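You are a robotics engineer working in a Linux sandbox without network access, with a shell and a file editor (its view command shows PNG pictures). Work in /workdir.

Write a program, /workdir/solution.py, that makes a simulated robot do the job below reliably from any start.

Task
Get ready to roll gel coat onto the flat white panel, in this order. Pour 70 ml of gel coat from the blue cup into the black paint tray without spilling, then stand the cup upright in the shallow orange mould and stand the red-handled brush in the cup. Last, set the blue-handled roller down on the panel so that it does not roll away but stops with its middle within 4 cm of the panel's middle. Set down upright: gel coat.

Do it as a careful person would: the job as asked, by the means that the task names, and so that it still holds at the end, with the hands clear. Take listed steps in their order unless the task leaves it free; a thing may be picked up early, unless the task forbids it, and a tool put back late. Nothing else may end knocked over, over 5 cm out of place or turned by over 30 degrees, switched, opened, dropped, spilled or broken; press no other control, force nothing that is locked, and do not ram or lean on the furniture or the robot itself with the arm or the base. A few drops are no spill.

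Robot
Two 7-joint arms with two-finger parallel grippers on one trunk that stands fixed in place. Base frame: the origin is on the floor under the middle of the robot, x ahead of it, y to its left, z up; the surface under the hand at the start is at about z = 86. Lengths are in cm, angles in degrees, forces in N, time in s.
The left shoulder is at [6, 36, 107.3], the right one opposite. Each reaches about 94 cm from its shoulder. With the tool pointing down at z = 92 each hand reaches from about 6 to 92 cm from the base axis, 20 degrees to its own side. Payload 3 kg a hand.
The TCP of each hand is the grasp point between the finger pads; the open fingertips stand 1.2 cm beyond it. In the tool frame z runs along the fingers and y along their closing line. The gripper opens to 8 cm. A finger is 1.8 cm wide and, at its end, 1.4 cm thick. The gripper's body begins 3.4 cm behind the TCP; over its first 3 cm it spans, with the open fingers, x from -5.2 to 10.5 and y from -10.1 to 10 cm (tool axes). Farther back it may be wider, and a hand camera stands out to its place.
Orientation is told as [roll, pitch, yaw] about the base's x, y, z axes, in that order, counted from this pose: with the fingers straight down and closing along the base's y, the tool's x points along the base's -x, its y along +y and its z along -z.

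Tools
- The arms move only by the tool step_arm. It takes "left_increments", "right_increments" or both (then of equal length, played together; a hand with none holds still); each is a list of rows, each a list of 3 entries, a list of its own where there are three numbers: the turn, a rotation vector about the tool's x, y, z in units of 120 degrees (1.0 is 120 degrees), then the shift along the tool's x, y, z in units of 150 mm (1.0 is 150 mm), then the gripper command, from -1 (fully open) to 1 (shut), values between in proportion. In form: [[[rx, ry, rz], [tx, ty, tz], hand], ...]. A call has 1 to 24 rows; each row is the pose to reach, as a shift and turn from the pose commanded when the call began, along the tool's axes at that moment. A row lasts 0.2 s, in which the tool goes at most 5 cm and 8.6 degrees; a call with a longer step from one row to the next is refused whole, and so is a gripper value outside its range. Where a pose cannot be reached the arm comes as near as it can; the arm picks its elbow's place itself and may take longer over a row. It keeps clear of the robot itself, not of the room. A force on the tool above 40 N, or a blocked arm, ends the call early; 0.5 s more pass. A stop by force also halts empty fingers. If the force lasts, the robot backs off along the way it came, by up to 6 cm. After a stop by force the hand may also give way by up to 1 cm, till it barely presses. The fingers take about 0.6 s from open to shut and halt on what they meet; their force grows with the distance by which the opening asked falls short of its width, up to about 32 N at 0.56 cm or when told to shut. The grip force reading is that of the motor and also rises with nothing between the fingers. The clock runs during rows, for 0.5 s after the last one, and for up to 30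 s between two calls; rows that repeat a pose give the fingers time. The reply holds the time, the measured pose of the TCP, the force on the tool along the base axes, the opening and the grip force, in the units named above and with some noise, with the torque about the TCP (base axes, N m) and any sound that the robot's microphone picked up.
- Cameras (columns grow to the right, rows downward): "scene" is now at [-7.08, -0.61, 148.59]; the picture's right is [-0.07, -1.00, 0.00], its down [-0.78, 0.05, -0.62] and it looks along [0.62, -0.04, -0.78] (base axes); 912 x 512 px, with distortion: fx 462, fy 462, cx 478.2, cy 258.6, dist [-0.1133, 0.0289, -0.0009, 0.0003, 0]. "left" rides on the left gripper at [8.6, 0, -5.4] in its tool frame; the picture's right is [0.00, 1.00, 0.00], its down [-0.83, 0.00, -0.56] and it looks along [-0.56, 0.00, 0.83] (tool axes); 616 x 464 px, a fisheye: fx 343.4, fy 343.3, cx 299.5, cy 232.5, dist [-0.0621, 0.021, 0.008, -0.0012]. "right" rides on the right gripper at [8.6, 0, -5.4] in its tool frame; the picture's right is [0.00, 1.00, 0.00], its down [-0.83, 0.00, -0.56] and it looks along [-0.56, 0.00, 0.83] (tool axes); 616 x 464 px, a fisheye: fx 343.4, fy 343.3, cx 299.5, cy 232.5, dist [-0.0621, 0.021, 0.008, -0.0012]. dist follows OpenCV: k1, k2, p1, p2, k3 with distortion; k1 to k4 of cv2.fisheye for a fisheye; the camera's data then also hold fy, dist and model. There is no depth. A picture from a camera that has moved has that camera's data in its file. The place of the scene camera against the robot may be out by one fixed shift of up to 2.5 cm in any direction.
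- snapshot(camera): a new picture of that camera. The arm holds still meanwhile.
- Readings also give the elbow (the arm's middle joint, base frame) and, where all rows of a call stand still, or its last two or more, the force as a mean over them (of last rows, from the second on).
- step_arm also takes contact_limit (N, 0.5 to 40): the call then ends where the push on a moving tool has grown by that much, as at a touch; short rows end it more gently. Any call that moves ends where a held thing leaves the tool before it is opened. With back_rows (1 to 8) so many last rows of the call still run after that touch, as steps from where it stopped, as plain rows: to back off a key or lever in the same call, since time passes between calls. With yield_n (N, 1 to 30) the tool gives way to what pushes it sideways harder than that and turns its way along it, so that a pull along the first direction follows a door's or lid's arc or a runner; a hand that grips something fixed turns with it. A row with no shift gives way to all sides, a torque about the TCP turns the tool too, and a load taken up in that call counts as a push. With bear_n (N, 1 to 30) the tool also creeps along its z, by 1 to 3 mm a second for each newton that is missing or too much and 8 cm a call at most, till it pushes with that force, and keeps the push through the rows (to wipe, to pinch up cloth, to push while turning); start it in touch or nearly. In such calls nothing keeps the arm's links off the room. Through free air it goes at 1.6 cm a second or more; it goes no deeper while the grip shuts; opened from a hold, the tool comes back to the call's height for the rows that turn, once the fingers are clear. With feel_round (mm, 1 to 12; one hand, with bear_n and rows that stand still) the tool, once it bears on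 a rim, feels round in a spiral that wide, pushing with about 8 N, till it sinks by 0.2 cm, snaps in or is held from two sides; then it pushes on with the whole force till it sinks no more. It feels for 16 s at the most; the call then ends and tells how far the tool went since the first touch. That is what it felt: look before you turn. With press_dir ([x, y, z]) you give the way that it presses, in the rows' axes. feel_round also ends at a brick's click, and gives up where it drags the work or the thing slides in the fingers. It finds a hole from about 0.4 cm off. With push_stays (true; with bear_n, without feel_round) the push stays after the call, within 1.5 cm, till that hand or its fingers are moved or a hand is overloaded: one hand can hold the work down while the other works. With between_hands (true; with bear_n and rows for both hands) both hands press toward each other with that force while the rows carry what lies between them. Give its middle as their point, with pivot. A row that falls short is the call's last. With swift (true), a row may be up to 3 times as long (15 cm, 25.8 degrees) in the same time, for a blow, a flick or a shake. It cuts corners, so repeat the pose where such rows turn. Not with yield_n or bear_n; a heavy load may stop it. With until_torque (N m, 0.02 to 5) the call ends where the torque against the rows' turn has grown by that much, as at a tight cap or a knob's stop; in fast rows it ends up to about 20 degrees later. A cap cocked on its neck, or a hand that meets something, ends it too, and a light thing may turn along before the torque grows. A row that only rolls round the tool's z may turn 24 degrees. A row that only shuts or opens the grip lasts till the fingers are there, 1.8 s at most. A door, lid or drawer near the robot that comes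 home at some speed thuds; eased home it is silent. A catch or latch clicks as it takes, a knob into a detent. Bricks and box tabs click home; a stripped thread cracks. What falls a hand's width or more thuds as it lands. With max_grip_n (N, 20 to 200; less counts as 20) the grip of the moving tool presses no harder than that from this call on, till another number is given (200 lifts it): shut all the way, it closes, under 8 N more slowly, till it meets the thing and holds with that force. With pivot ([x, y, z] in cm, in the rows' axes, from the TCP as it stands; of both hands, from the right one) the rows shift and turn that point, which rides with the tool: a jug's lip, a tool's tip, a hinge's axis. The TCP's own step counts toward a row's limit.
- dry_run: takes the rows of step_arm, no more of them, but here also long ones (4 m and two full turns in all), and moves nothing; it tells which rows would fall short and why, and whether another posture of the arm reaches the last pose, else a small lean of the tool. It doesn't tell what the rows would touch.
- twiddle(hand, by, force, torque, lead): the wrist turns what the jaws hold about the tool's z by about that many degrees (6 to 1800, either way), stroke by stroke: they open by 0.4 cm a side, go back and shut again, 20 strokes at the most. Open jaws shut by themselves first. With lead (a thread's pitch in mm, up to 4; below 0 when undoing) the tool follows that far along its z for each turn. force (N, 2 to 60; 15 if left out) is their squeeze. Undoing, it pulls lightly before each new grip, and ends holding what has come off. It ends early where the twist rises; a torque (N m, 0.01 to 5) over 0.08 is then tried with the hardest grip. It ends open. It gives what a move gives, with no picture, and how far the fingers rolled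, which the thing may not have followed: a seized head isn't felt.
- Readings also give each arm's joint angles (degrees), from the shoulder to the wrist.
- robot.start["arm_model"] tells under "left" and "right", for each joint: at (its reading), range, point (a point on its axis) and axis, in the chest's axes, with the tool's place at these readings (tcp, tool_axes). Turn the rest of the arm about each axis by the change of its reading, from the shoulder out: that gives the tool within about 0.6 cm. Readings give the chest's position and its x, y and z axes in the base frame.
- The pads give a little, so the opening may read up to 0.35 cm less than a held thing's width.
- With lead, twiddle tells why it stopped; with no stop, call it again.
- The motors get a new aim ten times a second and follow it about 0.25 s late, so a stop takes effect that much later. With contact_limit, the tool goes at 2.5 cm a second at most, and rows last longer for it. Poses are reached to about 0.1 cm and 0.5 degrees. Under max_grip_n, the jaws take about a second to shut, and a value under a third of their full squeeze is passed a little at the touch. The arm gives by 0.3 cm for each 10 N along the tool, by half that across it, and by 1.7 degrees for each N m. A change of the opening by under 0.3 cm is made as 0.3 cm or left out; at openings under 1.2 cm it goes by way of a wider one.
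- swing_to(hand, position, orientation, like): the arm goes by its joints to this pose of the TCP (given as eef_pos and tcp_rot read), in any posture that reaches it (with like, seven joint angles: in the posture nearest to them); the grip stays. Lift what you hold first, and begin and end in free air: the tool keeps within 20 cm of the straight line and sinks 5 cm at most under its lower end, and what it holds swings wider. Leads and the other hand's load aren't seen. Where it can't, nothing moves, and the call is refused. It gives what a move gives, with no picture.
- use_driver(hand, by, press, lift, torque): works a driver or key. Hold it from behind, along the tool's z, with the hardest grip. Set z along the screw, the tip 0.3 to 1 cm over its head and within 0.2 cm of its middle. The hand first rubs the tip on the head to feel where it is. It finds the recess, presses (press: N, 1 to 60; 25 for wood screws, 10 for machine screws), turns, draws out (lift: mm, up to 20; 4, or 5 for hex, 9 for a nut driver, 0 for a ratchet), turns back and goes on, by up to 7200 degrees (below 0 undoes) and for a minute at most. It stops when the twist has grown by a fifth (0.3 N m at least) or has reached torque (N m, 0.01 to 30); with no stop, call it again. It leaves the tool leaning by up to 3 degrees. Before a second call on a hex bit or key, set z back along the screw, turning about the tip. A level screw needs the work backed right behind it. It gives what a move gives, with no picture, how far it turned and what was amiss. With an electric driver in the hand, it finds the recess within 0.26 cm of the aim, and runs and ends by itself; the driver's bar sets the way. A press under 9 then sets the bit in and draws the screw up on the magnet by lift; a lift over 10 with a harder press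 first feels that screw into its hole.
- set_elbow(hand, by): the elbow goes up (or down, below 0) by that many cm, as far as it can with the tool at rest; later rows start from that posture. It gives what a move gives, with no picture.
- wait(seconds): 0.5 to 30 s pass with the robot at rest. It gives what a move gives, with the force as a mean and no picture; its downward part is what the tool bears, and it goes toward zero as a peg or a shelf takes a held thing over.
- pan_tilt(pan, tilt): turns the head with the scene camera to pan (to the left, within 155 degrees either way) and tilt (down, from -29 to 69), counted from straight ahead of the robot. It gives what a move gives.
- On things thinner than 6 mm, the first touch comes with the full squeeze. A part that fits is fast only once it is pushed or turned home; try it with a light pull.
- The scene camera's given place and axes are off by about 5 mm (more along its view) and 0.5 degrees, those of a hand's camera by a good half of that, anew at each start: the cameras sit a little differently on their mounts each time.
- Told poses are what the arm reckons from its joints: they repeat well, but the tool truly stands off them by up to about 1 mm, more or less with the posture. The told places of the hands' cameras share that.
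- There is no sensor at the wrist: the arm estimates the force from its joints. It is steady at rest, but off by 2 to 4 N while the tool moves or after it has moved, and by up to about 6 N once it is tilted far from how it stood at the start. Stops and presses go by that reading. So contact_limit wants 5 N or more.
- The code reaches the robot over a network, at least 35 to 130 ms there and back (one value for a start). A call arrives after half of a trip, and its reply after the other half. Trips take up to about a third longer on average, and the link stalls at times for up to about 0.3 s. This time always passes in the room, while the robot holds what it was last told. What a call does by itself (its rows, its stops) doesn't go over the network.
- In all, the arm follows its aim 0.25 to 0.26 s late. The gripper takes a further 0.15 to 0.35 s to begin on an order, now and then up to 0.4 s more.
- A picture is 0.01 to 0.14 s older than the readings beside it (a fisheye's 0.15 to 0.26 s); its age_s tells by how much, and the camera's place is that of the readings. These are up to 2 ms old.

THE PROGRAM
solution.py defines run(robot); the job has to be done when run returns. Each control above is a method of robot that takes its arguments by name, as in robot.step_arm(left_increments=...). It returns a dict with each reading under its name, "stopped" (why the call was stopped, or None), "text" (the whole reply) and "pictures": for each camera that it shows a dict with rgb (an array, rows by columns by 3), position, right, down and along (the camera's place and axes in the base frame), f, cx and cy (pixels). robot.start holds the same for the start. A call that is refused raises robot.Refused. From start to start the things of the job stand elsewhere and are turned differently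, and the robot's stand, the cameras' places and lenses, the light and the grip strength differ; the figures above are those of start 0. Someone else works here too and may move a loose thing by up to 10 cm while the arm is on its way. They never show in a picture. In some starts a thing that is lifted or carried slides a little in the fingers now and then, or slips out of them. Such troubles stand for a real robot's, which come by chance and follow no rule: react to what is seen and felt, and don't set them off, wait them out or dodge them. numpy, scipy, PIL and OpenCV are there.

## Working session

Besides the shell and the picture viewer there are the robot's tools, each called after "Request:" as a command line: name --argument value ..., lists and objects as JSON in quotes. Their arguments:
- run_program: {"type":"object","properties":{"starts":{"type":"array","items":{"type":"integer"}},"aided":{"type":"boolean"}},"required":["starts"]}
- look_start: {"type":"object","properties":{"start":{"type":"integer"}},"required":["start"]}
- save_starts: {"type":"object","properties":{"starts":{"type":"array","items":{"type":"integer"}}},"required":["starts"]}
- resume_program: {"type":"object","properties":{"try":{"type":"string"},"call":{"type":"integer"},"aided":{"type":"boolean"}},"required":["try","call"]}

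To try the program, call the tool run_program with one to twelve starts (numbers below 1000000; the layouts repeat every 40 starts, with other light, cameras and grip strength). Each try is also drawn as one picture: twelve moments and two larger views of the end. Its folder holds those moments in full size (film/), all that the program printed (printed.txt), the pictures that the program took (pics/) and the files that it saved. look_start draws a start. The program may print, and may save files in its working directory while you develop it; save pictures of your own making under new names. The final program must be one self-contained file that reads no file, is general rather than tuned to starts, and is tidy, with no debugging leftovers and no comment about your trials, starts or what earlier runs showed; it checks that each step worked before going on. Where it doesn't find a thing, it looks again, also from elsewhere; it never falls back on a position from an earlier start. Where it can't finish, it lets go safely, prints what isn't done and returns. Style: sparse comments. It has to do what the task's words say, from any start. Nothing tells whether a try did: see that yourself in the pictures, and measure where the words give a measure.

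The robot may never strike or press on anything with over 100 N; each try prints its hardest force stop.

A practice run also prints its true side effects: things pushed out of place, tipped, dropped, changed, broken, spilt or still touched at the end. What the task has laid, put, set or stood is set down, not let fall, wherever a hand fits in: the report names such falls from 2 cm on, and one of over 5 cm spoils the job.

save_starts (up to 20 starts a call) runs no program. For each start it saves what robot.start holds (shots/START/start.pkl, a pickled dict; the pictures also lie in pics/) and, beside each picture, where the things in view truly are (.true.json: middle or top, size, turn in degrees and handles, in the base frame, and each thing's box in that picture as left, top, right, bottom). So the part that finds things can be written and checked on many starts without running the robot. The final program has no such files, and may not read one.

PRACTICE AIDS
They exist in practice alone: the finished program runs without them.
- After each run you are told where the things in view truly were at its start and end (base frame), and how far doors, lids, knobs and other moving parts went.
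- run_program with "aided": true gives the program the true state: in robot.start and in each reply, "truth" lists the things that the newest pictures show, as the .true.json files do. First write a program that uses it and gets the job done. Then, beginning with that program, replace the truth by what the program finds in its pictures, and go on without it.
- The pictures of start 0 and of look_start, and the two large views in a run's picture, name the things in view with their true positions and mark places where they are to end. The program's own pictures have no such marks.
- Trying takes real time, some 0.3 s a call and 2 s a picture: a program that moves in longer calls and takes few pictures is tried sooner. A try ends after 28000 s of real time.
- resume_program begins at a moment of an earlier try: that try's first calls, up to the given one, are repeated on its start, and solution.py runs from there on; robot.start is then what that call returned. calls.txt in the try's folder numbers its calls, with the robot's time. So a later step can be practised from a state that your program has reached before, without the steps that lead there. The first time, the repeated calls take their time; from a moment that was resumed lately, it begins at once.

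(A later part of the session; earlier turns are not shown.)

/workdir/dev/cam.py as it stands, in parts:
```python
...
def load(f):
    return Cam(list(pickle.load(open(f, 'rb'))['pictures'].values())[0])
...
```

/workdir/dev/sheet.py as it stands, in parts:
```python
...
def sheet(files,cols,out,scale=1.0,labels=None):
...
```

```bash
cd /workdir; ls runs/012_start0 | head -70; head -150 runs/012_start0/log.txt | cut -c1-260
```

```text
01__run_module_as_main-_run_code.pkl
02_calibrate-view.pkl
03_calibrate-view.pkl
04_calibrate-view.pkl
05_locate-view.pkl
06_locate-view.pkl
07_locate-view.pkl
08_take_cup-pick.pkl
09_take_cup-pick.pkl
10_take_cup-pick.pkl
11_pour-take_cup.pkl
12_pour-over_tray.pkl
13_pour-read_level.pkl
14_pour-read_level.pkl
15_pour-tip.pkl
16_pour-read_level.pkl
17_pour-read_level.pkl
18_pour-read_level.pkl
19_pour-read_level.pkl
20_pour-read_level.pkl
21_pour-read_level.pkl
22_locate-view.pkl
23_locate-view.pkl
24_locate-view.pkl
25_take_cup-pick.pkl
26_take_cup-pick.pkl
27_take_cup-pick.pkl
28_pour-take_cup.pkl
29_pour-over_tray.pkl
30_pour-read_level.pkl
31_pour-read_level.pkl
32_pour-read_level.pkl
33_pour-read_level.pkl
34_pour-read_level.pkl
35_pour-read_level.pkl
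36_locate-view.pkl
37_locate-view.pkl
38_locate-view.pkl
39_take_cup-pick.pkl
40_take_cup-pick.pkl
41_take_cup-pick.pkl
42_pour-take_cup.pkl
43_pour-over_tray.pkl
44_pour-read_level.pkl
45_pour-read_level.pkl
46_pour-read_level.pkl
47_pour-read_level.pkl
48_pour-read_level.pkl
49_pour-read_level.pkl
50_locate-view.pkl
51_locate-view.pkl
52_locate-view.pkl
53_take_cup-pick.pkl
54_take_cup-pick.pkl
55_take_cup-pick.pkl
56_locate-view.pkl
57_locate-view.pkl
58_locate-view.pkl
59_locate-view.pkl
60_locate-guesses.pkl
61_locate-guesses.pkl
62_locate-guesses.pkl
63_locate-view.pkl
64_locate-view.pkl
65_locate-view.pkl
66_locate-view.pkl
67_locate-view.pkl
68_locate-view.pkl
69_locate-view.pkl
calls.txt
[   3.7 #2]    step_arm l 11 play<go<park<use [ 32.08  67.98 126.02] [-20 -28 -23 116 -10  90 -11] F [2.  0.4 1.5] w 8.01 
[   3.7 #2] go left k 0 cost 0.00 best 0.00 n 1 / 1 tool [-150.2    0.2    0. ] (0.0s)
[   6.1 #3]    swing_to l 0 park<use<_run_code<_run_module_as_main [ 31.99  67.98 126.02] [-50 -26  -1 117   0  89 -21] F [ 2.2 -0.8  0.3] w 8.01 
[  11.3 #5]    step_arm r 22 play<go<park<use [ 31.94 -67.97 125.99] [-14 -30 -27 117 -13  90  -8] F [-0.5 -0.5 -0.7] w 8.01 
[  11.3 #5] go right k 0 cost 0.00 best 0.00 n 1 / 1 tool [150.   -0.1   0. ] (0.0s)
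[  13.2 #6]    swing_to r 0 park<use<_run_code<_run_module_as_main [ 31.95 -68.01 126.02] [-50 -26  -1 117   0  88 -21] F [-0.8  1.  -0.1] w 8.01 
[  13.2 #7] snap 1 scene _run_module_as_main-_run_code
[  13.2 #7] search cup [(0.99, 52.6, 17.9, 0.0), (0.43, 19.2, 30.8, 0.0), (0.24, 15.9, 27.6, 0.0)] (0.1s)
[  13.2 #7] search cup [(0.97, 52.6, 17.9, 0.0), (0.42, 86.5, 65.8, 0.0), (0.28, 16.0, 29.1, 0.0)] (0.1s)
[  13.2 #7] search tray [(0.72, 48.2, -4.1, 173.5), (0.43, 51.5, -1.7, 84.0), (0.42, 36.4, -2.7, 173.3)] (0.1s)
[  13.2 #7] search tray [(0.67, 48.0, -4.1, 173.5), (0.47, 51.4, -1.8, 84.6), (0.46, 43.9, -6.5, 83.7)] (0.1s)
[  13.2 #7] search mould [(0.78, 61.2, 36.0, 177.9), (0.5, 64.8, 35.8, 177.1), (0.44, 54.9, 36.2, 178.2)] (0.1s)
[  13.2 #7] search mould [(0.76, 61.1, 36.0, 177.7), (0.44, 54.9, 36.2, 177.9), (0.42, 64.5, 38.4, 87.2)] (0.1s)
[  13.2 #7] search panel [(1.0, 78.8, -1.4, 165.8), (0.6, 98.4, 41.3, 118.2), (0.57, 57.9, 33.4, 87.3)] (0.1s)
[  13.2 #7] search panel [(0.99, 78.7, -1.3, 165.8), (0.54, 58.0, 33.5, 87.3), (0.53, 21.0, -4.0, 1.0)] (0.1s)
[  13.2 #7] search brush [(1.0, 35.3, 33.4, 269.9), (0.63, 35.1, 42.8, 92.3), (0.61, 26.9, 25.8, 354.5)] (0.2s)
[  13.2 #7] search brush [(1.0, 35.2, 33.4, 269.7), (0.67, 35.3, 42.7, 90.1), (0.63, 26.8, 25.8, 355.1)] (0.2s)
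[  13.2 #7] search roller [(1.0, 53.4, -46.9, 153.5), (0.57, 26.4, 33.7, 92.4), (0.57, 26.3, 45.7, 89.7)] (0.1s)
[  13.2 #7] search roller [(1.0, 53.3, -46.9, 153.4), (0.64, 26.4, 33.7, 92.2), (0.63, 16.4, 33.7, 90.4)] (0.1s)
[  13.2 #7] survey {'cup': array([52.62, 17.91, 86.  ,  0.  ]), 'tray': array([ 48.18,  -4.1 ,  86.  , 173.53]), 'mould': array([ 61.22,  35.97,  86.  , 177.88]), 'panel': array([ 78.78,  -1.35,  86.  , 165.76]), 'brush': array([ 35.22,  33.39,  86.  , 269.73]
[  18.9 #9]    step_arm l 15 play<go<view<calibrate [ 58.55  39.57 117.22] [-28  -2  22 104   8  85  44] F [1.4 0.6 0.3] w 8.01 
[  18.9 #9] go left k 107 cost 0.58 best 0.58 n 116 / 133 tool [-127.7   10.2   -0.4] (0.0s)
[  20.0 #11] snap 2 left calibrate-view
[  25.2 #13]    step_arm l 17 play<go<view<calibrate [ 52.27  36.66 113.47] [-22 -21  18 131  11  65 -45] F [1.5 0.  0.1] w 8.01 
[  25.2 #13] go left k 71 cost 1.19 best 1.19 n 117 / 133 tool [143.7  -5.3  -0.1] (0.0s)
[  26.3 #15] snap 3 left calibrate-view
[  30.6 #17]    step_arm l 16 play<go<view<calibrate [ 60.09  33.96 108.3 ] [-15  -2  25 121 -30  64 -78] F [ 1.5 -1.   0.2] w 8.01 
[  30.6 #17] go left k 39 cost 0.99 best 0.99 n 128 / 133 tool [78.4 26.9  0.2] (0.0s)
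[  31.7 #19] snap 4 left calibrate-view
[  31.7 #19] camera_mount [ 0.52  0.4   0.15 -0.05 -0.07  0.11] (0.7s)
[  34.2 #21]    step_arm l 4 play<go<view<locate [ 62.51  31.1  117.93] [-11   9  27  92 -27  94 -58] F [1.3 1.6 0.2] w 8.01 
[  34.2 #21] go left k 53 cost 0.54 best 0.54 n 117 / 133 tool [104.8  26.9   0. ] (0.0s)
[  35.4 #23] snap 5 left locate-view
[  35.4 #23] search mould [(0.91, 59.6, 35.1, 176.4), (0.48, 66.3, 34.7, 176.2), (0.44, 56.7, 38.4, 86.2)] (0.1s)
[  35.4 #23] spot mould [ 59.56  35.12  86.   176.36] {'centre': [59.4, 35.1, 87.3], 'yaw': 177.0, 'tilt': 0} (0.1s)
[  38.9 #25]    step_arm l 12 play<go<view<locate [ 45.91  -8.42 121.77] [ 20  20  47  76 -37 106 -56] F [1.5 1.8 0.6] w 8.01 
[  38.9 #25] go left k 53 cost 0.53 best 0.53 n 107 / 133 tool [61.7 27.   0.2] (0.0s)
[  40.0 #27] snap 6 left locate-view
[  40.0 #27] search tray [(0.8, 46.1, -4.6, 172.9), (0.61, 33.1, -3.0, 173.0), (0.6, 42.7, -4.1, 173.1)] (0.1s)
[  40.0 #27] spot tray [ 46.14  -4.59  86.   172.89] {'centre': [45.7, -4.9, 89.2], 'yaw': 173.0, 'tilt': 0} (0.1s)
[  43.4 #29]    step_arm l 7 play<go<view<locate [ 52.06  12.76 118.37] [  0  -1  36 103 -23  91 -59] F [1.3 1.1 0.4] w 8.01 
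[  43.4 #29] go left k 53 cost 0.57 best 0.57 n 128 / 133 tool [83.7 27.   0. ] (0.0s)
[  44.5 #31] snap 7 left locate-view
[  44.5 #31] search cup [(1.0, 50.6, 17.1, 0.0), (0.0, 50.6, 7.5, 0.0), (0.0, 41.0, 17.1, 0.0)] (0.0s)
[  44.5 #31] spot cup [50.63 17.11 86.    0.  ] {'centre': [50.6, 17.1, 91.0], 'yaw': 160.0, 'tilt': 0} (0.1s)
[  47.4 #32]    step_arm l 6 play<set_jaws<pick<take_cup [ 51.97  12.87 118.32] [  0  -2  36 104 -22  91 -59] F [0.7 0.4 1.5] w 8.01 
[  49.6 #34]    step_arm l 6 play<go<pick<take_cup [49.5  12.04 98.64] [  3   8  37 124 -38  73 -43] F [ 2.4  0.6 -0.4] w 8.01 
[  49.6 #34] go left k 10 cost 1.60 best 1.60 n 28 / 28 tool [77.2 35.2 -0.2] (0.0s)
[  50.7 #36] snap 8 left take_cup-pick
[  50.7 #36] search cup [(1.0, 50.7, 17.1, 0.0), (0.0, 57.0, 9.5, 0.0), (0.0, 41.4, 13.1, 0.0)] (0.0s)
[  50.7 #36] follow cup True [50.68 17.07 86.    0.  ] {'centre': [50.6, 17.1, 91.0], 'yaw': 160.0, 'tilt': 0} (0.0s)
[  52.2 #37]    step_arm l 3 play<move<pick<take_cup [49.5  12.01 94.6 ] [  0  13  40 125 -42  70 -38] F [ 1.3 -0.1  2. ] w 8.01 
[  53.3 #39] snap 9 left take_cup-pick
[  53.3 #39] search cup [(1.0, 50.7, 17.1, 0.0), (0.04, 54.5, 23.4, 0.0), (0.0, 48.3, 6.7, 0.0)] (0.0s)
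[  53.3 #39] follow cup True [50.69 17.05 86.    0.  ] {'centre': [50.6, 17.1, 91.0], 'yaw': 160.0, 'tilt': 0} (0.0s)
[  54.4 #40]    step_arm l 1 play<move<pick<take_cup [49.67 12.44 94.59] [  0  13  40 125 -42  70 -39] F [0.2 0.9 0.3] w 8.01 
[  57.0 #41]    step_arm l 10 play<move<pick<take_cup [50.63 16.91 94.53] [ -4   9  38 130 -42  65 -43] F [ 2.6 -0.1 -0.1] w 8.01 
[  58.2 #43] snap 10 left take_cup-pick
[  58.2 #43] search cup [(0.55, 50.7, 17.1, 0.0), (0.01, 61.6, 21.7, 0.0), (0.0, 46.7, 25.9, 0.0)] (0.0s)
[  58.2 #43] follow cup True [50.7  17.15 86.    0.  ] {'centre': [50.6, 17.1, 91.0], 'yaw': 160.0, 'tilt': 0} (0.0s)
[  60.6 #44]    step_arm l 6 play<set_jaws<pick<take_cup [50.61 16.93 94.53] [ -4   9  38 130 -42  65 -43] F [2.5 0.  0.4] w 7.17 
[  63.5 #45]    step_arm l 11 play<move<pick<take_cup [ 50.7   16.92 104.64] [ -3  -2  38 126 -33  74 -54] F [ 3.3  0.3 -0.7] w 7.17 
[  63.5 #45] pick ===== True (0.4s)
[  64.6 #47] snap 11 left pour-take_cup
[  64.6 #47] gauge ml 133.9 sure True (np.int64(57), np.int64(145)) axis [ 0.   -0.02  1.  ] tilt 1.3 guess 1.0 slid True rim [ 50.81  17.01 106.31] {'centre': [50.7, 17.1, 101.1], 'yaw': 160.0, 'tilt': 1} (0.4s)
[  69.8 #49]    step_arm l 18 play<go<over_tray<pour [ 53.43  -8.64 102.65] [ 18  31  43  92 -53  83 -55] F [ 0.9  0.1 -0.8] w 7.17 
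[  69.8 #49] go left k 44 cost 1.09 best 1.09 n 58 / 95 tool [50.5 34.2 -0.8] (0.0s)
[  70.9 #51] snap 12 left pour-over_tray
[  70.9 #51] search tray [(0.57, 45.3, -4.5, 172.8), (0.28, 33.7, -5.0, 166.9), (0.22, 47.2, 5.4, 181.1)] (0.0s)
[  70.9 #51] follow tray True [ 45.33  -4.54  86.   172.81] {'centre': [45.7, -4.9, 89.2], 'yaw': 173.0, 'tilt': 0} (0.1s)
[  72.0 #52]    step_arm l 1 play<move<read_level<pour [ 53.39  -8.5  102.58] [ 18  31  43  92 -53  83 -55] F [ 2.  -0.3 -1.1] w 7.17 
[  75.3 #55] snap 13 left pour-read_level
[  75.3 #55] gauge ml 134.7 sure True (np.int64(57), np.int64(165)) axis [0.01 0.01 1.  ] tilt 0.5 guess 0.4 slid False rim [ 53.58  -8.41 104.34] {'centre': [53.4, -8.4, 99.1], 'yaw': 133.0, 'tilt': 1} (0.5s)
[  77.0 #56]    step_arm l 2 play<move<read_level<pour [ 52.29  -9.71 102.57] [ 19  32  43  92 -53  84 -54] F [ 1.8  1.2 -1.5] w 7.17 
[  80.3 #59] snap 14 left pour-read_level
[  80.3 #59] gauge ml 134.5 sure True (np.int64(56), np.int64(160)) axis [-0.    0.01  1.  ] tilt 0.3 guess 0.1 slid False rim [ 52.48  -9.7  104.33] {'centre': [52.4, -9.7, 99.1], 'yaw': 133.0, 'tilt': 1} (0.4s)
[  80.3 #59] read_level (np.float64(134.6164033288664), np.False_) (1.1s)
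[  84.2 #60]    step_arm l 12 play<tip<pour<_run_code [ 53.26  -8.64 102.75] [ -9  33  60  99 -20  63 -75] F [ 2.1  1.9 -2.1] w 7.17 
[  87.5 #63] snap 15 left pour-tip
[  87.5 #63] gauge ml 141.5 sure False (np.int64(34), np.int64(144)) axis [0.46 0.55 0.7 ] tilt 45.8 guess 44.8 slid False rim [ 54.07  -7.79 103.61] {'centre': [51.7, -10.5, 100.2], 'yaw': 135.0, 'tilt': 45} (0.5s)
[  92.3 #64]    step_arm l 17 play<tip<pour<_run_code [ 53.89  -7.84 100.7 ] [-20  45  67 100  -6  59 -87] F [ 2.7  0.8 -2. ] w 7.14 
[ 105.4 #66]    step_arm l 19 play<tip<pour<_run_code [ 53.28  -8.6  102.55] [ 18  31  42  92 -53  83 -55] F [ 0.7  0.  -0.1] w 7.14 
[ 105.4 #66] tip TIP (np.float64(54.66154449175362), np.float64(69.73110055333129)) 69.73110055333129 (0.7s)
[ 106.2 #67]    step_arm l 1 play<move<read_level<pour [ 53.29  -8.65 102.64] [ 18  31  43  92 -53  83 -55] F [ 0.7 -0.3  0.6] w 7.14 
[ 109.5 #70] snap 16 left pour-read_level
[ 109.5 #70] gauge ml 68.2 sure False (np.int64(24), np.int64(133)) axis [-0.03 -0.    1.  ] tilt 1.6 guess 0.0 slid False rim [ 53.24  -8.56 104.35] {'centre': [53.4, -8.5, 99.1], 'yaw': 133.0, 'tilt': 0} (0.5s)
[ 111.2 #71]    step_arm l 2 play<move<read_level<pour [ 52.34  -9.74 102.66] [ 20  31  43  91 -53  84 -54] F [2.  0.4 0.4] w 7.14 
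[ 114.5 #74] snap 17 left pour-read_level
[ 114.5 #74] gauge ml 67.7 sure False (np.int64(26), np.int64(125)) axis [-0.03 -0.    1.  ] tilt 1.7 guess 0.0 slid False rim [ 52.34  -9.64 104.35] {'centre': [52.5, -9.6, 99.1], 'yaw': 133.0, 'tilt': 0} (0.6s)
[ 116.5 #75]    step_arm l 3 play<move<read_level<pour [ 51.25 -11.03 103.08] [ 17  31  45  91 -47  81 -56] F [ 2.1  0.  -1.4] w 7.14 
[ 119.8 #78] snap 18 left pour-read_level
[ 119.8 #78] gauge ml 69.1 sure False (np.int64(24), np.int64(128)) axis [0.05 0.11 0.99] tilt 7.1 guess 8.0 slid False rim [ 51.36 -10.72 104.69] {'centre': [51.1, -11.3, 99.5], 'yaw': 133.0, 'tilt': 8} (0.5s)
[ 121.7 #79]    step_arm l 3 play<move<read_level<pour [ 50.14 -12.37 102.64] [ 24  34  42  88 -53  88 -53] F [3.2 1.7 0.4] w 7.14 
[ 125.0 #82] snap 19 left pour-read_level
[ 125.0 #82] gauge ml 64.4 sure False (np.int64(26), np.int64(103)) axis [-0.03 -0.01  1.  ] tilt 1.6 guess 0.4 slid False rim [ 50.06 -12.4  104.38] {'centre': [50.2, -12.4, 99.1], 'yaw': 133.0, 'tilt': 0} (0.7s)
[ 127.7 #83]    step_arm l 6 play<move<read_level<pour [ 53.05  -8.85 103.36] [ 10  28  47  95 -41  74 -61] F [ 1.9 -0.2 -0.7] w 7.14 
[ 131.0 #86] snap 20 left pour-read_level
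[ 131.0 #86] gauge ml 56.3 sure False (np.int64(28), np.int64(94)) axis [0.12 0.21 0.97] tilt 13.9 guess 14.9 slid False rim [ 53.29  -8.38 104.85] {'centre': [52.6, -9.4, 99.9], 'yaw': 133.0, 'tilt': 15} (0.6s)
[ 133.9 #87]    step_arm l 7 play<move<read_level<pour [ 48.69 -14.03 103.05] [ 20  33  47  89 -46  82 -54] F [ 2.   0.5 -0.9] w 7.14 
[ 137.2 #90] snap 21 left pour-read_level
[ 137.2 #90] gauge ml 69.9 sure True (np.int64(56), np.int64(135)) axis [0.11 0.14 0.98] tilt 10.2 guess 10.0 slid False rim [ 49.04 -13.75 104.69] {'centre': [48.4, -14.4, 99.5], 'yaw': 133.0, 'tilt': 10} (0.5s)
[ 137.2 #90] read_level (np.float64(69.90387650047029), np.False_) (3.8s)
[ 137.2 #90] REFUSED step_arm ['play', 'tip', 'pour', '_run_code'] row 1 steps farther than a row can; nothing moved
[ 137.2 #90] !! tip Refused row 1 steps farther than a row can; nothing moved
[ 137.2 #90] !! pour Refused row 1 steps farther than a row can; nothing moved
[ 139.3 #91]    step_arm l 3 play<move<put_back<_run_code [ 48.83 -13.93 104.39] [ 26  34  43  85 -52  90 -53] F [ 2.7 -1.2 -0.2] w 7.14 
[ 144.1 #93]    step_arm l 20 play<go<put_back<_run_code [ 50.72  16.96 104.53] [ -1  -2  35 126 -33  72 -54] F [3.  0.  0.4] w 7.14 
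[ 144.1 #93] go left k 0 cost 0.00 best 0.00 n 1 / 1 tool [76.9 34.9 -0.2] (0.0s)
[ 148.4 #94]    step_arm l 18 play<move<lower<put_back [50.62 16.94 96.05] [  0   7  34 130 -40  66 -45] F [1.3 0.9 1.7] w 7.06 
[ 152.3 #95]    step_arm l 22 play<move<lower<put_back [50.63 16.89 94.54] [  0   8  34 130 -42  64 -43] F [ 1.8 -0.2  2.1] w 7.06 stopped in row 16 (left hand): the force on the tool changed by as much as was asked; the commanded pose now lies on the row's li
[ 154.4 #96]    step_arm l 6 play<set_jaws<release<put_back [50.63 16.89 94.53] [  0   8  34 130 -42  64 -43] F [ 1.7 -0.1  1.9] w 8.01 
[ 156.0 #97]    step_arm l 5 play<move<release<put_back [49.48 12.   94.64] [  4  12  36 125 -41  69 -39] F [2.1 0.4 0.2] w 8.01 
[ 157.8 #98]    step_arm l 6 play<set_jaws<put_back<_run_code [49.51 12.04 94.63] [  4  12  36 125 -41  69 -39] F [2.2 0.4 0.2] w 8.01 
[ 160.1 #99]    step_arm l 8 play<move<back_off<put_back [ 49.53  12.12 105.91] [  4   1  36 120 -32  78 -51] F [ 2.4 -0.1 -0.6] w 8.01 
[ 160.1 #99] put_back ===== None (0.1s)
[ 165.3 #101]    step_arm l 22 play<go<park<_run_code [ 48.85  61.78 122.88] [-28  -6  -1 101  -5  92 -32] F [ 2.6  0.1 -1.8] w 8.01 
[ 167.7 #102]    step_arm l 9 play<go<park<_run_code [ 32.06  68.   126.04] [-41 -26  -7 117  -3  88 -18] F [2.5 1.5 0.1] w 8.01 
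[ 167.7 #102] go left k 0 cost 0.00 best 0.00 n 1 / 1 tool [-149.9   -0.2   -0.2] (0.0s)
[ 167.7 #102] put_back ===== None (0.0s)
[ 173.0 #104]    step_arm l 22 play<go<view<locate [ 55.88  33.21 118.37] [ -8  -4  20 106 -20  91 -58] F [1.1 2.3 0.5] w 8.01 
[ 174.2 #105]    step_arm l 3 play<go<view<locate [ 60.76  30.32 117.91] [ -6   6  22  96 -25  93 -58] F [ 1.7 -0.4 -0.4] w 8.01 
[ 174.2 #105] go left k 53 cost 0.55 best 0.55 n 119 / 133 tool [104.2  27.1  -0.2] (0.0s)
[ 175.4 #107] snap 22 left locate-view
[ 175.4 #107] search mould [(0.9, 59.5, 35.1, 176.4), (0.49, 65.9, 34.7, 176.3), (0.45, 52.8, 35.5, 176.4)] (0.1s)
[ 175.4 #107] spot mould [ 59.53  35.11  86.   176.4 ] {'centre': [59.4, 35.1, 87.3], 'yaw': 177.0, 'tilt': 0} (0.1s)
[ 178.9 #109]    step_arm l 12 play<go<view<locate [ 42.92  -8.85 121.93] [ 21  16  46  81 -34 103 -56] F [ 2.7 -0.6 -0.7] w 8.01 
[ 178.9 #109] go left k 53 cost 0.51 best 0.51 n 110 / 133 tool [59.4 27.   0. ] (0.0s)
[ 180.1 #111] snap 23 left locate-view
[ 180.1 #111] search tray [(0.86, 46.1, -4.6, 172.7), (0.62, 32.7, -2.9, 173.0), (0.5, 42.1, -4.1, 172.9)] (0.1s)
[ 180.1 #111] spot tray [ 46.12  -4.62  86.   172.67] {'centre': [45.7, -4.9, 89.2], 'yaw': 173.0, 'tilt': 0} (0.1s)
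[ 182.6 #113]    step_arm l 7 play<go<view<locate [ 50.07  12.12 118.23] [  4  -4  33 107 -21  90 -60] F [1.7 0.4 1.1] w 8.01 
[ 182.6 #113] go left k 53 cost 0.58 best 0.58 n 130 / 133 tool [81.7 26.8  0. ] (0.0s)
[ 183.7 #115] snap 24 left locate-view
[ 183.7 #115] search cup [(1.0, 50.6, 17.2, 0.0), (0.35, 53.6, 3.3, 0.0), (0.24, 59.1, 2.7, 0.0)] (0.0s)
[ 183.7 #115] spot cup [50.56 17.22 86.    0.  ] {'centre': [50.5, 17.2, 91.0], 'yaw': 157.0, 'tilt': 0} (0.0s)
[ 185.8 #116]    step_arm l 6 play<set_jaws<pick<take_cup [ 50.08  12.11 118.22] [  4  -4  33 107 -21  90 -60] F [1.5 1.  1.7] w 8.01 
[ 187.8 #118]    step_arm l 6 play<go<pick<take_cup [49.35 12.13 98.57] [  6   8  34 124 -37  73 -43] F [ 2.1 -0.1  1.1] w 8.01 
[ 187.8 #118] go left k 10 cost 1.55 best 1.55 n 28 / 28 tool [77.4 35.3  0.1] (0.0s)
[ 188.9 #120] snap 25 left take_cup-pick
[ 188.9 #120] search cup [(1.0, 50.6, 17.2, 0.0), (0.17, 53.8, 5.1, 0.0), (0.0, 41.4, 13.2, 0.0)] (0.0s)
[ 188.9 #120] follow cup True [50.6  17.19 86.    0.  ] {'centre': [50.5, 17.2, 91.0], 'yaw': 157.0, 'tilt': 0} (0.0s)
[ 190.4 #121]    step_arm l 3 play<move<pick<take_cup [49.45 12.15 94.6 ] [  7  12  33 125 -40  70 -39] F [ 1.6 -1.1  0.6] w 8.01 
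[ 191.6 #123] snap 26 left take_cup-pick
[ 191.6 #123] search cup [(1.0, 50.6, 17.2, 0.0), (0.02, 52.7, 23.0, 0.0), (0.02, 52.5, 5.6, 0.0)] (0.0s)
[ 191.6 #123] follow cup True [50.63 17.18 86.    0.  ] {'centre': [50.5, 17.2, 91.0], 'yaw': 157.0, 'tilt': 0} (0.1s)
[ 192.6 #124]    step_arm l 1 play<move<pick<take_cup [49.6  12.62 94.58] [  6  11  33 126 -40  68 -40] F [ 1.8 -0.3  0.6] w 8.01 
[ 195.3 #125]    step_arm l 10 play<move<pick<take_cup [50.55 17.07 94.62] [  3   8  31 130 -41  65 -43] F [2.  0.6 1. ] w 8.01 
[ 196.4 #127] snap 27 left take_cup-pick
[ 196.4 #127] search cup [(0.55, 50.6, 17.3, 0.0), (0.01, 58.3, 21.8, 0.0), (0.0, 46.7, 26.0, 0.0)] (0.1s)
[ 196.4 #127] follow cup True [50.62 17.26 86.    0.  ] {'centre': [50.5, 17.2, 91.0], 'yaw': 157.0, 'tilt': 0} (0.1s)
```

View /workdir/runs/012_start0/film.png

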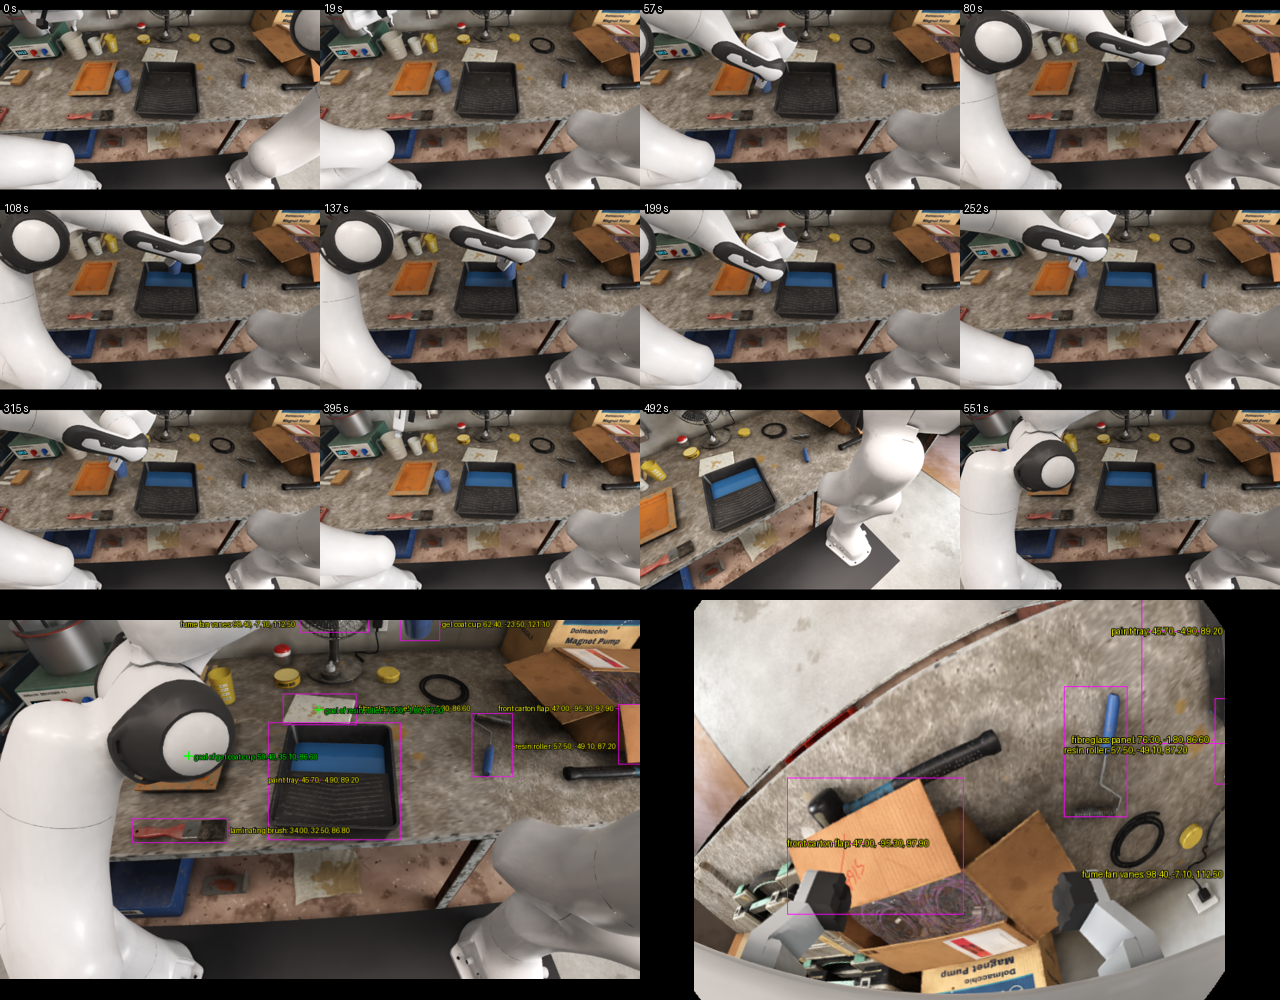

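```bash
cd /workdir; grep -n -E '!!|REFUSED|gauge|read_level \(|=====|short' runs/012_start0/log.txt | sed -n 18,90p | cut -c1-250; grep -n 'take_cup' runs/012_start0/log.txt | tail -12 | cut -c1-330; ls runs/012_start0/*.pkl | wc -l; tail -5 runs/012_start0/calls.txt | cut -c1-200; ls -l --time-style=full-iso runs/012_start0/ | awk '{print $7,$9}' | head -30
```

```text
119:[ 167.7 #102] put_back ===== None (0.0s)
153:[ 201.7 #129] pick ===== True (0.4s)
155:[ 202.8 #131] gauge ml 69.2 sure True (np.int64(56), np.int64(155)) axis [ 0.01 -0.    1.  ] tilt 0.4 guess 0.0 slid True rim [ 50.67  17.2  106.21] {'centre': [50.6, 17.2, 101.0], 'yaw': 157.0, 'tilt': 0} (0.8s)
163:[ 214.2 #139] gauge ml 66.9 sure False (np.int64(28), np.int64(151)) axis [-0.03 -0.    1.  ] tilt 1.9 guess 0.2 slid False rim [ 53.28  -8.6  104.36] {'centre': [53.4, -8.6, 99.0], 'yaw': 130.0, 'tilt': 0} (0.9s)
166:[ 219.8 #143] gauge ml 67.3 sure False (np.int64(31), np.int64(139)) axis [-0.03 -0.    1.  ] tilt 1.9 guess 0.2 slid False rim [ 52.39  -9.73 104.31] {'centre': [52.6, -9.7, 99.0], 'yaw': 130.0, 'tilt': 0} (1.0s)
169:[ 225.5 #147] gauge ml 68.2 sure False (np.int64(24), np.int64(154)) axis [0.06 0.1  0.99] tilt 6.6 guess 7.9 slid False rim [ 51.42 -10.89 104.77] {'centre': [51.0, -11.4, 99.5], 'yaw': 130.0, 'tilt': 8} (0.7s)
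172:[ 231.0 #151] gauge ml 65.5 sure False (np.int64(27), np.int64(135)) axis [-0.03 -0.    1.  ] tilt 1.8 guess 0.3 slid False rim [ 50.08 -12.41 104.34] {'centre': [50.2, -12.4, 99.0], 'yaw': 130.0, 'tilt': 0} (0.7s)
175:[ 236.9 #155] gauge ml 53.5 sure False (np.int64(27), np.int64(103)) axis [0.12 0.2  0.97] tilt 13.5 guess 14.8 slid False rim [ 53.38  -8.49 104.94] {'centre': [52.7, -9.5, 99.8], 'yaw': 130.0, 'tilt': 15} (0.9s)
178:[ 244.1 #159] gauge ml 69.7 sure True (np.int64(57), np.int64(138)) axis [0.11 0.13 0.98] tilt 10.2 guess 10.1 slid False rim [ 49.02 -13.87 104.74] {'centre': [48.3, -14.5, 99.6], 'yaw': 130.0, 'tilt': 10} (0.8s)
179:[ 244.1 #159] read_level (np.float64(69.66773345603569), np.False_) (5.7s)
180:[ 244.1 #159] REFUSED step_arm ['play', 'tip', 'pour', '_run_code'] row 1 steps farther than a row can; nothing moved
181:[ 244.1 #159] !! tip Refused row 1 steps farther than a row can; nothing moved
182:[ 244.1 #159] !! pour Refused row 1 steps farther than a row can; nothing moved
192:[ 268.4 #168] put_back ===== None (0.2s)
196:[ 276.6 #171] put_back ===== None (0.0s)
230:[ 313.9 #198] pick ===== True (0.7s)
232:[ 315.1 #200] gauge ml 68.8 sure True (np.int64(56), np.int64(145)) axis [ 0. -0.  1.] tilt 0.2 guess 0.4 slid True rim [ 50.79  17.12 106.24] {'centre': [50.7, 17.1, 101.0], 'yaw': 157.0, 'tilt': 0} (0.7s)
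240:[ 326.2 #208] gauge ml 67.2 sure False (np.int64(29), np.int64(139)) axis [-0.03 -0.01  1.  ] tilt 1.5 guess 0.2 slid False rim [ 53.28  -8.63 104.37] {'centre': [53.3, -8.6, 99.1], 'yaw': 130.0, 'tilt': 0} (1.0s)
243:[ 331.8 #212] gauge ml 65.7 sure False (np.int64(27), np.int64(131)) axis [-0.02 -0.01  1.  ] tilt 1.5 guess 0.2 slid False rim [ 52.36  -9.86 104.42] {'centre': [52.5, -9.8, 99.1], 'yaw': 130.0, 'tilt': 0} (0.7s)
246:[ 337.3 #216] gauge ml 68.4 sure False (np.int64(24), np.int64(147)) axis [0.05 0.11 0.99] tilt 6.9 guess 8.1 slid False rim [ 51.33 -10.82 104.72] {'centre': [51.0, -11.4, 99.5], 'yaw': 129.0, 'tilt': 8} (0.8s)
249:[ 342.8 #220] gauge ml 66.3 sure False (np.int64(26), np.int64(132)) axis [-0.03 -0.01  1.  ] tilt 1.8 guess 0.1 slid False rim [ 50.07 -12.42 104.31] {'centre': [50.2, -12.4, 99.0], 'yaw': 130.0, 'tilt': 0} (0.9s)
252:[ 349.0 #224] gauge ml 54.3 sure False (np.int64(28), np.int64(98)) axis [0.12 0.2  0.97] tilt 13.6 guess 15.0 slid False rim [ 53.4   -8.55 104.93] {'centre': [52.7, -9.6, 99.8], 'yaw': 130.0, 'tilt': 15} (0.7s)
255:[ 355.4 #228] gauge ml 69.5 sure True (np.int64(50), np.int64(132)) axis [0.12 0.14 0.98] tilt 10.4 guess 10.4 slid False rim [ 49.01 -13.87 104.76] {'centre': [48.3, -14.6, 99.6], 'yaw': 130.0, 'tilt': 10} (0.9s)
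256:[ 355.4 #228] read_level (np.float64(69.48575494720035), np.False_) (5.9s)
257:[ 355.4 #228] REFUSED step_arm ['play', 'tip', 'pour', '_run_code'] row 1 steps farther than a row can; nothing moved
258:[ 355.4 #228] !! tip Refused row 1 steps farther than a row can; nothing moved
259:[ 355.4 #228] !! pour Refused row 1 steps farther than a row can; nothing moved
269:[ 378.9 #237] put_back ===== None (0.2s)
274:[ 389.4 #241] put_back ===== None (0.0s)
308:[ 424.3 #268] !! pick Trouble stopped in row 7 (left hand): the held thing left the tool; the commanded pose is now the measured one
309:[ 424.3 #268] !! pour Trouble stopped in row 7 (left hand): the held thing left the tool; the commanded pose is now the measured one
320:[ 448.9 #278] !! put_back Trouble the left arm fell short
324:[ 456.7 #281] put_back ===== None (0.0s)
371:[ 517.4 #324] dry_run short ['reaches', 'go', 'view', 'locate'] left hand would fall short: row 9, 10 (row 9: the arm would meet the other arm; short by 4.4 cm and 0.0 degrees; another posture of the arm reaches the last pose)
394:[ 550.1 #342] !! go Trouble the left arm has no way there
395:[ 550.1 #342] !! pour Lost the cup was not found
396:[ 550.1 #342] put_back ===== None (0.0s)
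397:[ 550.1 #343] dry_run short ['reaches', 'go', 'park', '_run_code'] left hand would fall short: row 13, 14, 15, 16, 17 (row 13: joint 2, 7 at its end (1 is at the shoulder); short by 3.3 cm and 148.0 degrees; another posture of the arm reaches the
398:[ 550.1 #343] !! go Trouble the left arm has no way there
399:[ 550.1 #343] put_back ===== None (0.0s)
400:[ 550.1 #344] dry_run short ['reaches', 'go', 'park', '_run_code'] left hand would fall short: row 13, 14, 15, 16, 17 (row 13: joint 2, 7 at its end (1 is at the shoulder); short by 3.3 cm and 148.0 degrees; another posture of the arm reaches the
401:[ 550.1 #344] !! go Trouble the left arm has no way there
229:[ 313.9 #198]    step_arm l 10 play<move<pick<take_cup [ 50.68  16.96 104.58] [  5  -2  29 126 -33  73 -54] F [ 1.1  0.6 -1.9] w 7.08 
231:[ 315.1 #200] snap 42 left pour-take_cup
291:[ 409.4 #255]    step_arm l 6 play<set_jaws<pick<take_cup [ 50.04  12.15 118.14] [ -3  -5  39 107 -20  90 -60] F [ 2.1 -0.3  0.3] w 8.01 
292:[ 411.4 #257]    step_arm l 6 play<go<pick<take_cup [49.39 12.1  98.58] [ -3   9  44 124 -38  73 -43] F [ 1.9 -0.8  0.2] w 8.01 
294:[ 412.6 #259] snap 53 left take_cup-pick
297:[ 414.3 #260]    step_arm l 3 play<move<pick<take_cup [49.44 12.12 94.61] [ -2  14  43 125 -43  70 -38] F [ 1.7 -1.1  1.2] w 8.01 
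298:[ 415.4 #262] snap 54 left take_cup-pick
301:[ 416.5 #263]    step_arm l 1 play<move<pick<take_cup [49.59 12.57 94.56] [ -3  13  42 126 -43  70 -38] F [ 2.  -0.6 -0.5] w 8.01 
302:[ 419.0 #264]    step_arm l 9 play<move<pick<take_cup [50.6  16.93 94.64] [ -6   9  40 129 -42  66 -42] F [1.7 0.4 0.9] w 8.01 
303:[ 420.2 #266] snap 55 left take_cup-pick
306:[ 422.5 #267]    step_arm l 6 play<set_jaws<pick<take_cup [50.59 16.94 94.59] [ -6   9  40 129 -43  66 -42] F [1.  0.5 0.8] w 7.08 
307:[ 424.3 #268]    step_arm l 11 play<move<pick<take_cup [ 50.64  16.92 100.39] [ -7   2  41 128 -36  70 -50] F [ 2.1 -0.6 -0.5] w 5.26 stopped in row 7 (left hand): the held thing left the tool; the commanded pose is now the measured one
69
340 549.0 s step_arm
341 550.1 s wait
342 550.3 s snapshot
343 550.7 s dry_run
344 550.9 s dry_run
 
18:08:44.554320128 01__run_module_as_main-_run_code.pkl
18:08:52.341925296 02_calibrate-view.pkl
18:08:58.162122935 03_calibrate-view.pkl
18:09:03.095373989 04_calibrate-view.pkl
18:09:07.307984728 05_locate-view.pkl
18:09:11.922722337 06_locate-view.pkl
18:09:17.365053304 07_locate-view.pkl
18:09:23.597760930 08_take_cup-pick.pkl
18:09:27.042864843 09_take_cup-pick.pkl
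18:09:33.203678690 10_take_cup-pick.pkl
18:09:41.282017669 11_pour-take_cup.pkl
18:09:49.788029991 12_pour-over_tray.pkl
18:09:55.360231057 13_pour-read_level.pkl
18:10:01.788884039 14_pour-read_level.pkl
18:10:11.514010390 15_pour-tip.pkl
18:10:55.286860881 16_pour-read_level.pkl
18:11:02.034876695 17_pour-read_level.pkl
18:11:08.948002692 18_pour-read_level.pkl
18:11:17.510844745 19_pour-read_level.pkl
18:11:26.627507274 20_pour-read_level.pkl
18:11:34.863984389 21_pour-read_level.pkl
18:12:13.653930032 22_locate-view.pkl
18:12:18.040293661 23_locate-view.pkl
18:12:21.412654353 24_locate-view.pkl
18:12:26.434692723 25_take_cup-pick.pkl
18:12:29.642779355 26_take_cup-pick.pkl
18:12:35.002856402 27_take_cup-pick.pkl
18:12:43.811275247 28_pour-take_cup.pkl
18:12:53.106855589 29_pour-over_tray.pkl
```

```bash
cd /workdir; cat > dev/show3.py <<'EOF'
import sys,pickle,cv2,glob; sys.path.insert(0,'/workdir/dev')
from sheet import *
def f_of(D,n): return sorted(glob.glob(f'/workdir/runs/{D}/{int(n):02d}_*.pkl'))[0]
def pic(D,n): return list(pickle.load(open(f_of(D,n),'rb'))['pictures'].values())[0]['rgb'][:,:,::-1]
if __name__=='__main__':
    cols,scale=int(sys.argv[1]),float(sys.argv[2]); ims=[];labs=[]
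    for a in sys.argv[3:]:
        D,ns=a.split(':')
        for n in ns.split(','): ims.append(pic(D,n)); labs.append(D[4:]+' '+f_of(D,n).split('/')[-1][:-4])
    sheet(ims,cols,'/workdir/dev/a.png',scale,labs)
EOF
cat dev/sheet.py; python dev/show3.py 3 0.8 012_start0:13,15,16,20,21,10
```

```text
import sys,cv2,numpy as np
def sheet(files,cols,out,scale=1.0,labels=None):
    ims=[cv2.imread(f) if isinstance(f,str) else f for f in files]
    ims=[cv2.resize(i,None,fx=scale,fy=scale,interpolation=cv2.INTER_AREA if scale<1 else cv2.INTER_CUBIC) for i in ims]
    h=max(i.shape[0] for i in ims);w=max(i.shape[1] for i in ims)
    rows=(len(ims)+cols-1)//cols
    S=np.zeros((rows*h,cols*w,3),np.uint8)
    for k,i in enumerate(ims):
        i=i.copy()
        if labels: cv2.putText(i,str(labels[k]),(5,20),0,0.6,(0,255,0),2)
        S[k//cols*h:k//cols*h+i.shape[0],k%cols*w:k%cols*w+i.shape[1]]=i
    cv2.imwrite(out,S)
```

View /workdir/dev/a.png

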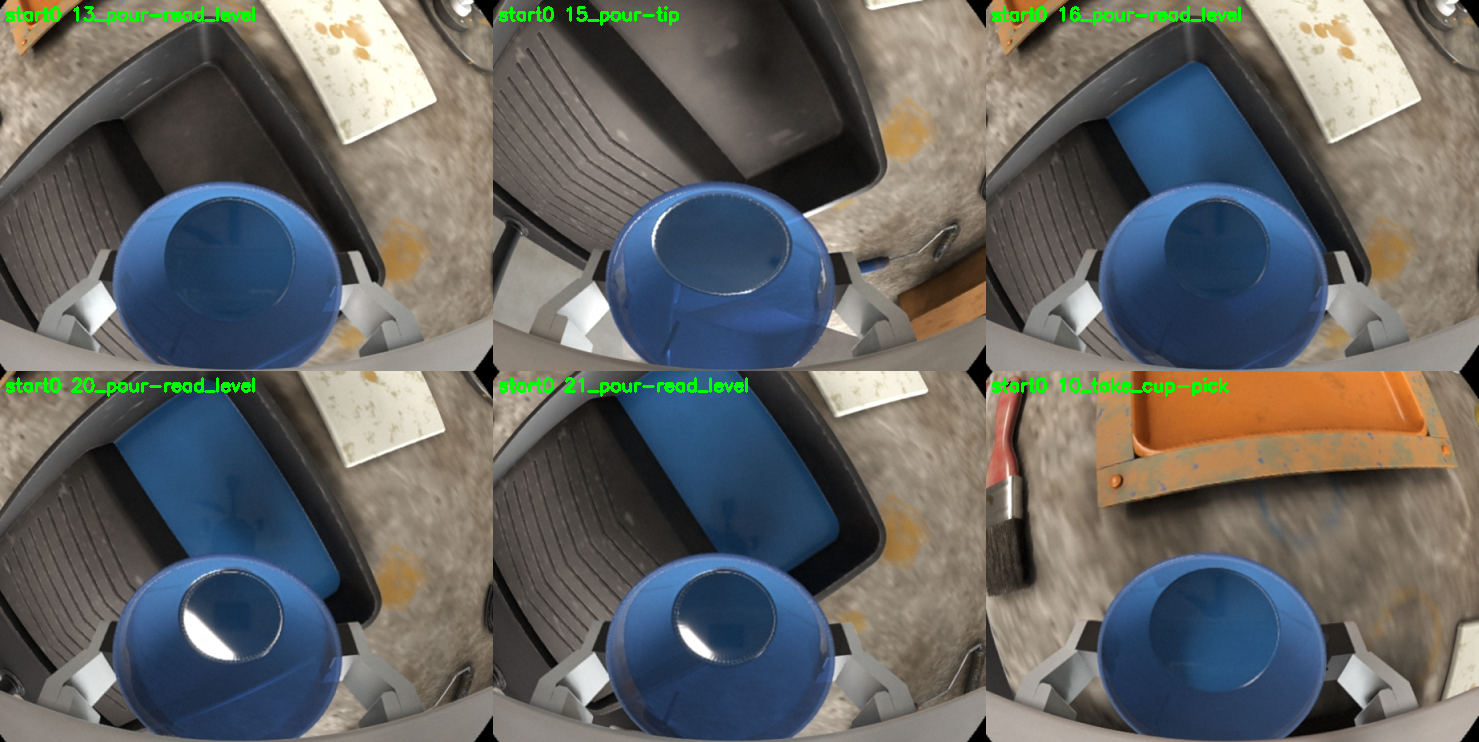

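```bash
cd /workdir; sed -n 305,335p runs/012_start0/log.txt | cut -c1-300; sed -n 262,284p runs/012_start0/calls.txt; python dev/show3.py 3 0.8 012_start0:55,56,57,58,59,60
```

```text
[ 420.2 #266] follow cup True [50.65 17.21 86.    0.  ] {'centre': [50.6, 17.2, 91.0], 'yaw': 157.0, 'tilt': 0} (0.1s)
[ 422.5 #267]    step_arm l 6 play<set_jaws<pick<take_cup [50.59 16.94 94.59] [ -6   9  40 129 -43  66 -42] F [1.  0.5 0.8] w 7.08 
[ 424.3 #268]    step_arm l 11 play<move<pick<take_cup [ 50.64  16.92 100.39] [ -7   2  41 128 -36  70 -50] F [ 2.1 -0.6 -0.5] w 5.26 stopped in row 7 (left hand): the held thing left the tool; the commanded pose is now the measured one
[ 424.3 #268] !! pick Trouble stopped in row 7 (left hand): the held thing left the tool; the commanded pose is now the measured one
[ 424.3 #268] !! pour Trouble stopped in row 7 (left hand): the held thing left the tool; the commanded pose is now the measured one
[ 425.6 #269]    step_arm l 3 play<move<put_back<_run_code [ 50.6   16.91 104.63] [ -6  -2  40 126 -32  73 -55] F [ 2.1 -0.6  1.5] w 0.0 
[ 427.0 #271]    step_arm l 3 play<go<put_back<_run_code [ 50.6   17.02 104.6 ] [ -6  -2  40 126 -32  73 -55] F [ 2.2 -0.4  1.2] w 0.0 
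[ 427.0 #271] go left k 0 cost 0.00 best 0.00 n 1 / 1 tool [76.9 34.9  0.2] (0.1s)
[ 431.3 #272]    step_arm l 18 play<move<lower<put_back [50.62 16.91 96.1 ] [ -5   7  39 129 -41  66 -44] F [ 3.1 -1.1  2.5] w 0.0 
[ 434.4 #273]    step_arm l 21 play<move<lower<put_back [50.66 16.9  95.02] [ -5   9  39 129 -42  66 -43] F [1.9 0.  1.7] w 0.0 stopped in row 13 (left hand): the force on the tool changed by as much as was asked; the commanded pose now lies on the row's line, as far along as the tool got
[ 435.9 #274]    step_arm l 12 play<move<lower<put_back [50.64 16.91 95.02] [ -5   8  39 130 -42  66 -43] F [2.  0.3 5.4] w 0.0 stopped in row 4 (left hand): the force on the tool changed by as much as was asked; the commanded pose now lies on the row's line, as far along as the tool got
[ 443.0 #275]    step_arm l 6 play<set_jaws<release<put_back [50.7  16.79 95.72] [ -4   8  39 129 -41  66 -44] F [ 1.7  0.6 18.1] w 2.77 
[ 444.8 #276]    step_arm l 5 play<move<release<put_back [49.49 11.6  95.19] [  1  13  40 124 -42  71 -38] F [ 1.1 -6.1 32. ] w 3.33 
[ 446.6 #277]    step_arm l 6 play<set_jaws<put_back<_run_code [49.49 11.59 95.15] [  1  13  40 124 -42  71 -38] F [ 1.6 -8.1 30.8] w 3.36 
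[ 448.9 #278]    step_arm l 8 play<move<back_off<put_back [ 49.63  12.42 104.61] [ -1   2  41 121 -33  78 -50] F [ 1.3 -0.3 -1. ] w 3.7 
[ 448.9 #278] !! put_back Trouble the left arm fell short
[ 454.2 #280]    step_arm l 22 play<go<park<_run_code [ 48.65  61.78 123.23] [-32  -6   2 101  -4  93 -32] F [ 2.8  0.5 -1.2] w 3.78 
[ 456.7 #281]    step_arm l 9 play<go<park<_run_code [ 32.01  67.95 126.  ] [-46 -26  -3 117  -2  88 -20] F [ 3.7  0.5 -1. ] w 3.81 
[ 456.7 #281] go left k 0 cost 0.00 best 0.00 n 1 / 1 tool [-150.2   -0.3   -0.1] (0.1s)
[ 456.7 #281] put_back ===== None (0.0s)
[ 462.0 #283]    step_arm l 22 play<go<view<locate [ 55.98  33.25 118.22] [-12  -4  24 106 -20  91 -58] F [ 0.5  0.2 -1.7] w 3.81 
[ 463.2 #284]    step_arm l 3 play<go<view<locate [ 60.81  30.26 118.01] [-10   6  26  96 -26  93 -58] F [ 0.8 -0.1 -1.7] w 3.84 
[ 463.2 #284] go left k 53 cost 0.55 best 0.55 n 119 / 133 tool [104.2  26.8   0.2] (0.0s)
[ 464.4 #286] snap 56 left locate-view
[ 464.4 #286] search mould [(0.7, 59.5, 35.2, 176.6), (0.46, 56.3, 32.3, 86.8), (0.44, 62.5, 32.0, 86.7)] (0.1s)
[ 464.4 #286] spot mould [ 59.53  35.19  86.   176.58] {'centre': [59.4, 35.1, 87.3], 'yaw': 177.0, 'tilt': 0} (0.2s)
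[ 468.1 #288]    step_arm l 12 play<go<view<locate [ 43.54  -8.87 121.77] [ 18  18  49  81 -36 104 -56] F [ 1.7  0.7 -0.7] w 3.86 
[ 468.1 #288] go left k 53 cost 0.52 best 0.52 n 110 / 133 tool [59.6 27.2 -0.2] (0.0s)
[ 469.2 #290] snap 57 left locate-view
[ 469.2 #290] search tray [(0.74, 46.1, -4.7, 172.7), (0.44, 48.6, -8.0, 82.9), (0.34, 50.3, -5.2, 172.3)] (0.1s)
[ 469.2 #290] spot tray [ 46.1   -4.67  86.   172.74] {'centre': [45.7, -4.9, 89.2], 'yaw': 173.0, 'tilt': 0} (0.1s)
262 415.6 s snapshot
263 416.5 s step_arm
264 419.0 s step_arm
265 420.2 s wait
266 420.3 s snapshot
267 422.5 s step_arm
268 424.3 s step_arm
269 425.6 s step_arm
270 425.8 s dry_run
271 427.0 s step_arm
272 431.3 s step_arm
273 434.4 s step_arm
274 435.9 s step_arm
275 443.0 s step_arm
276 444.8 s step_arm
277 446.6 s step_arm
278 448.9 s step_arm
279 449.0 s dry_run
280 454.2 s step_arm
281 456.7 s step_arm
282 456.9 s dry_run
283 462.0 s step_arm
284 463.2 s step_arm
```

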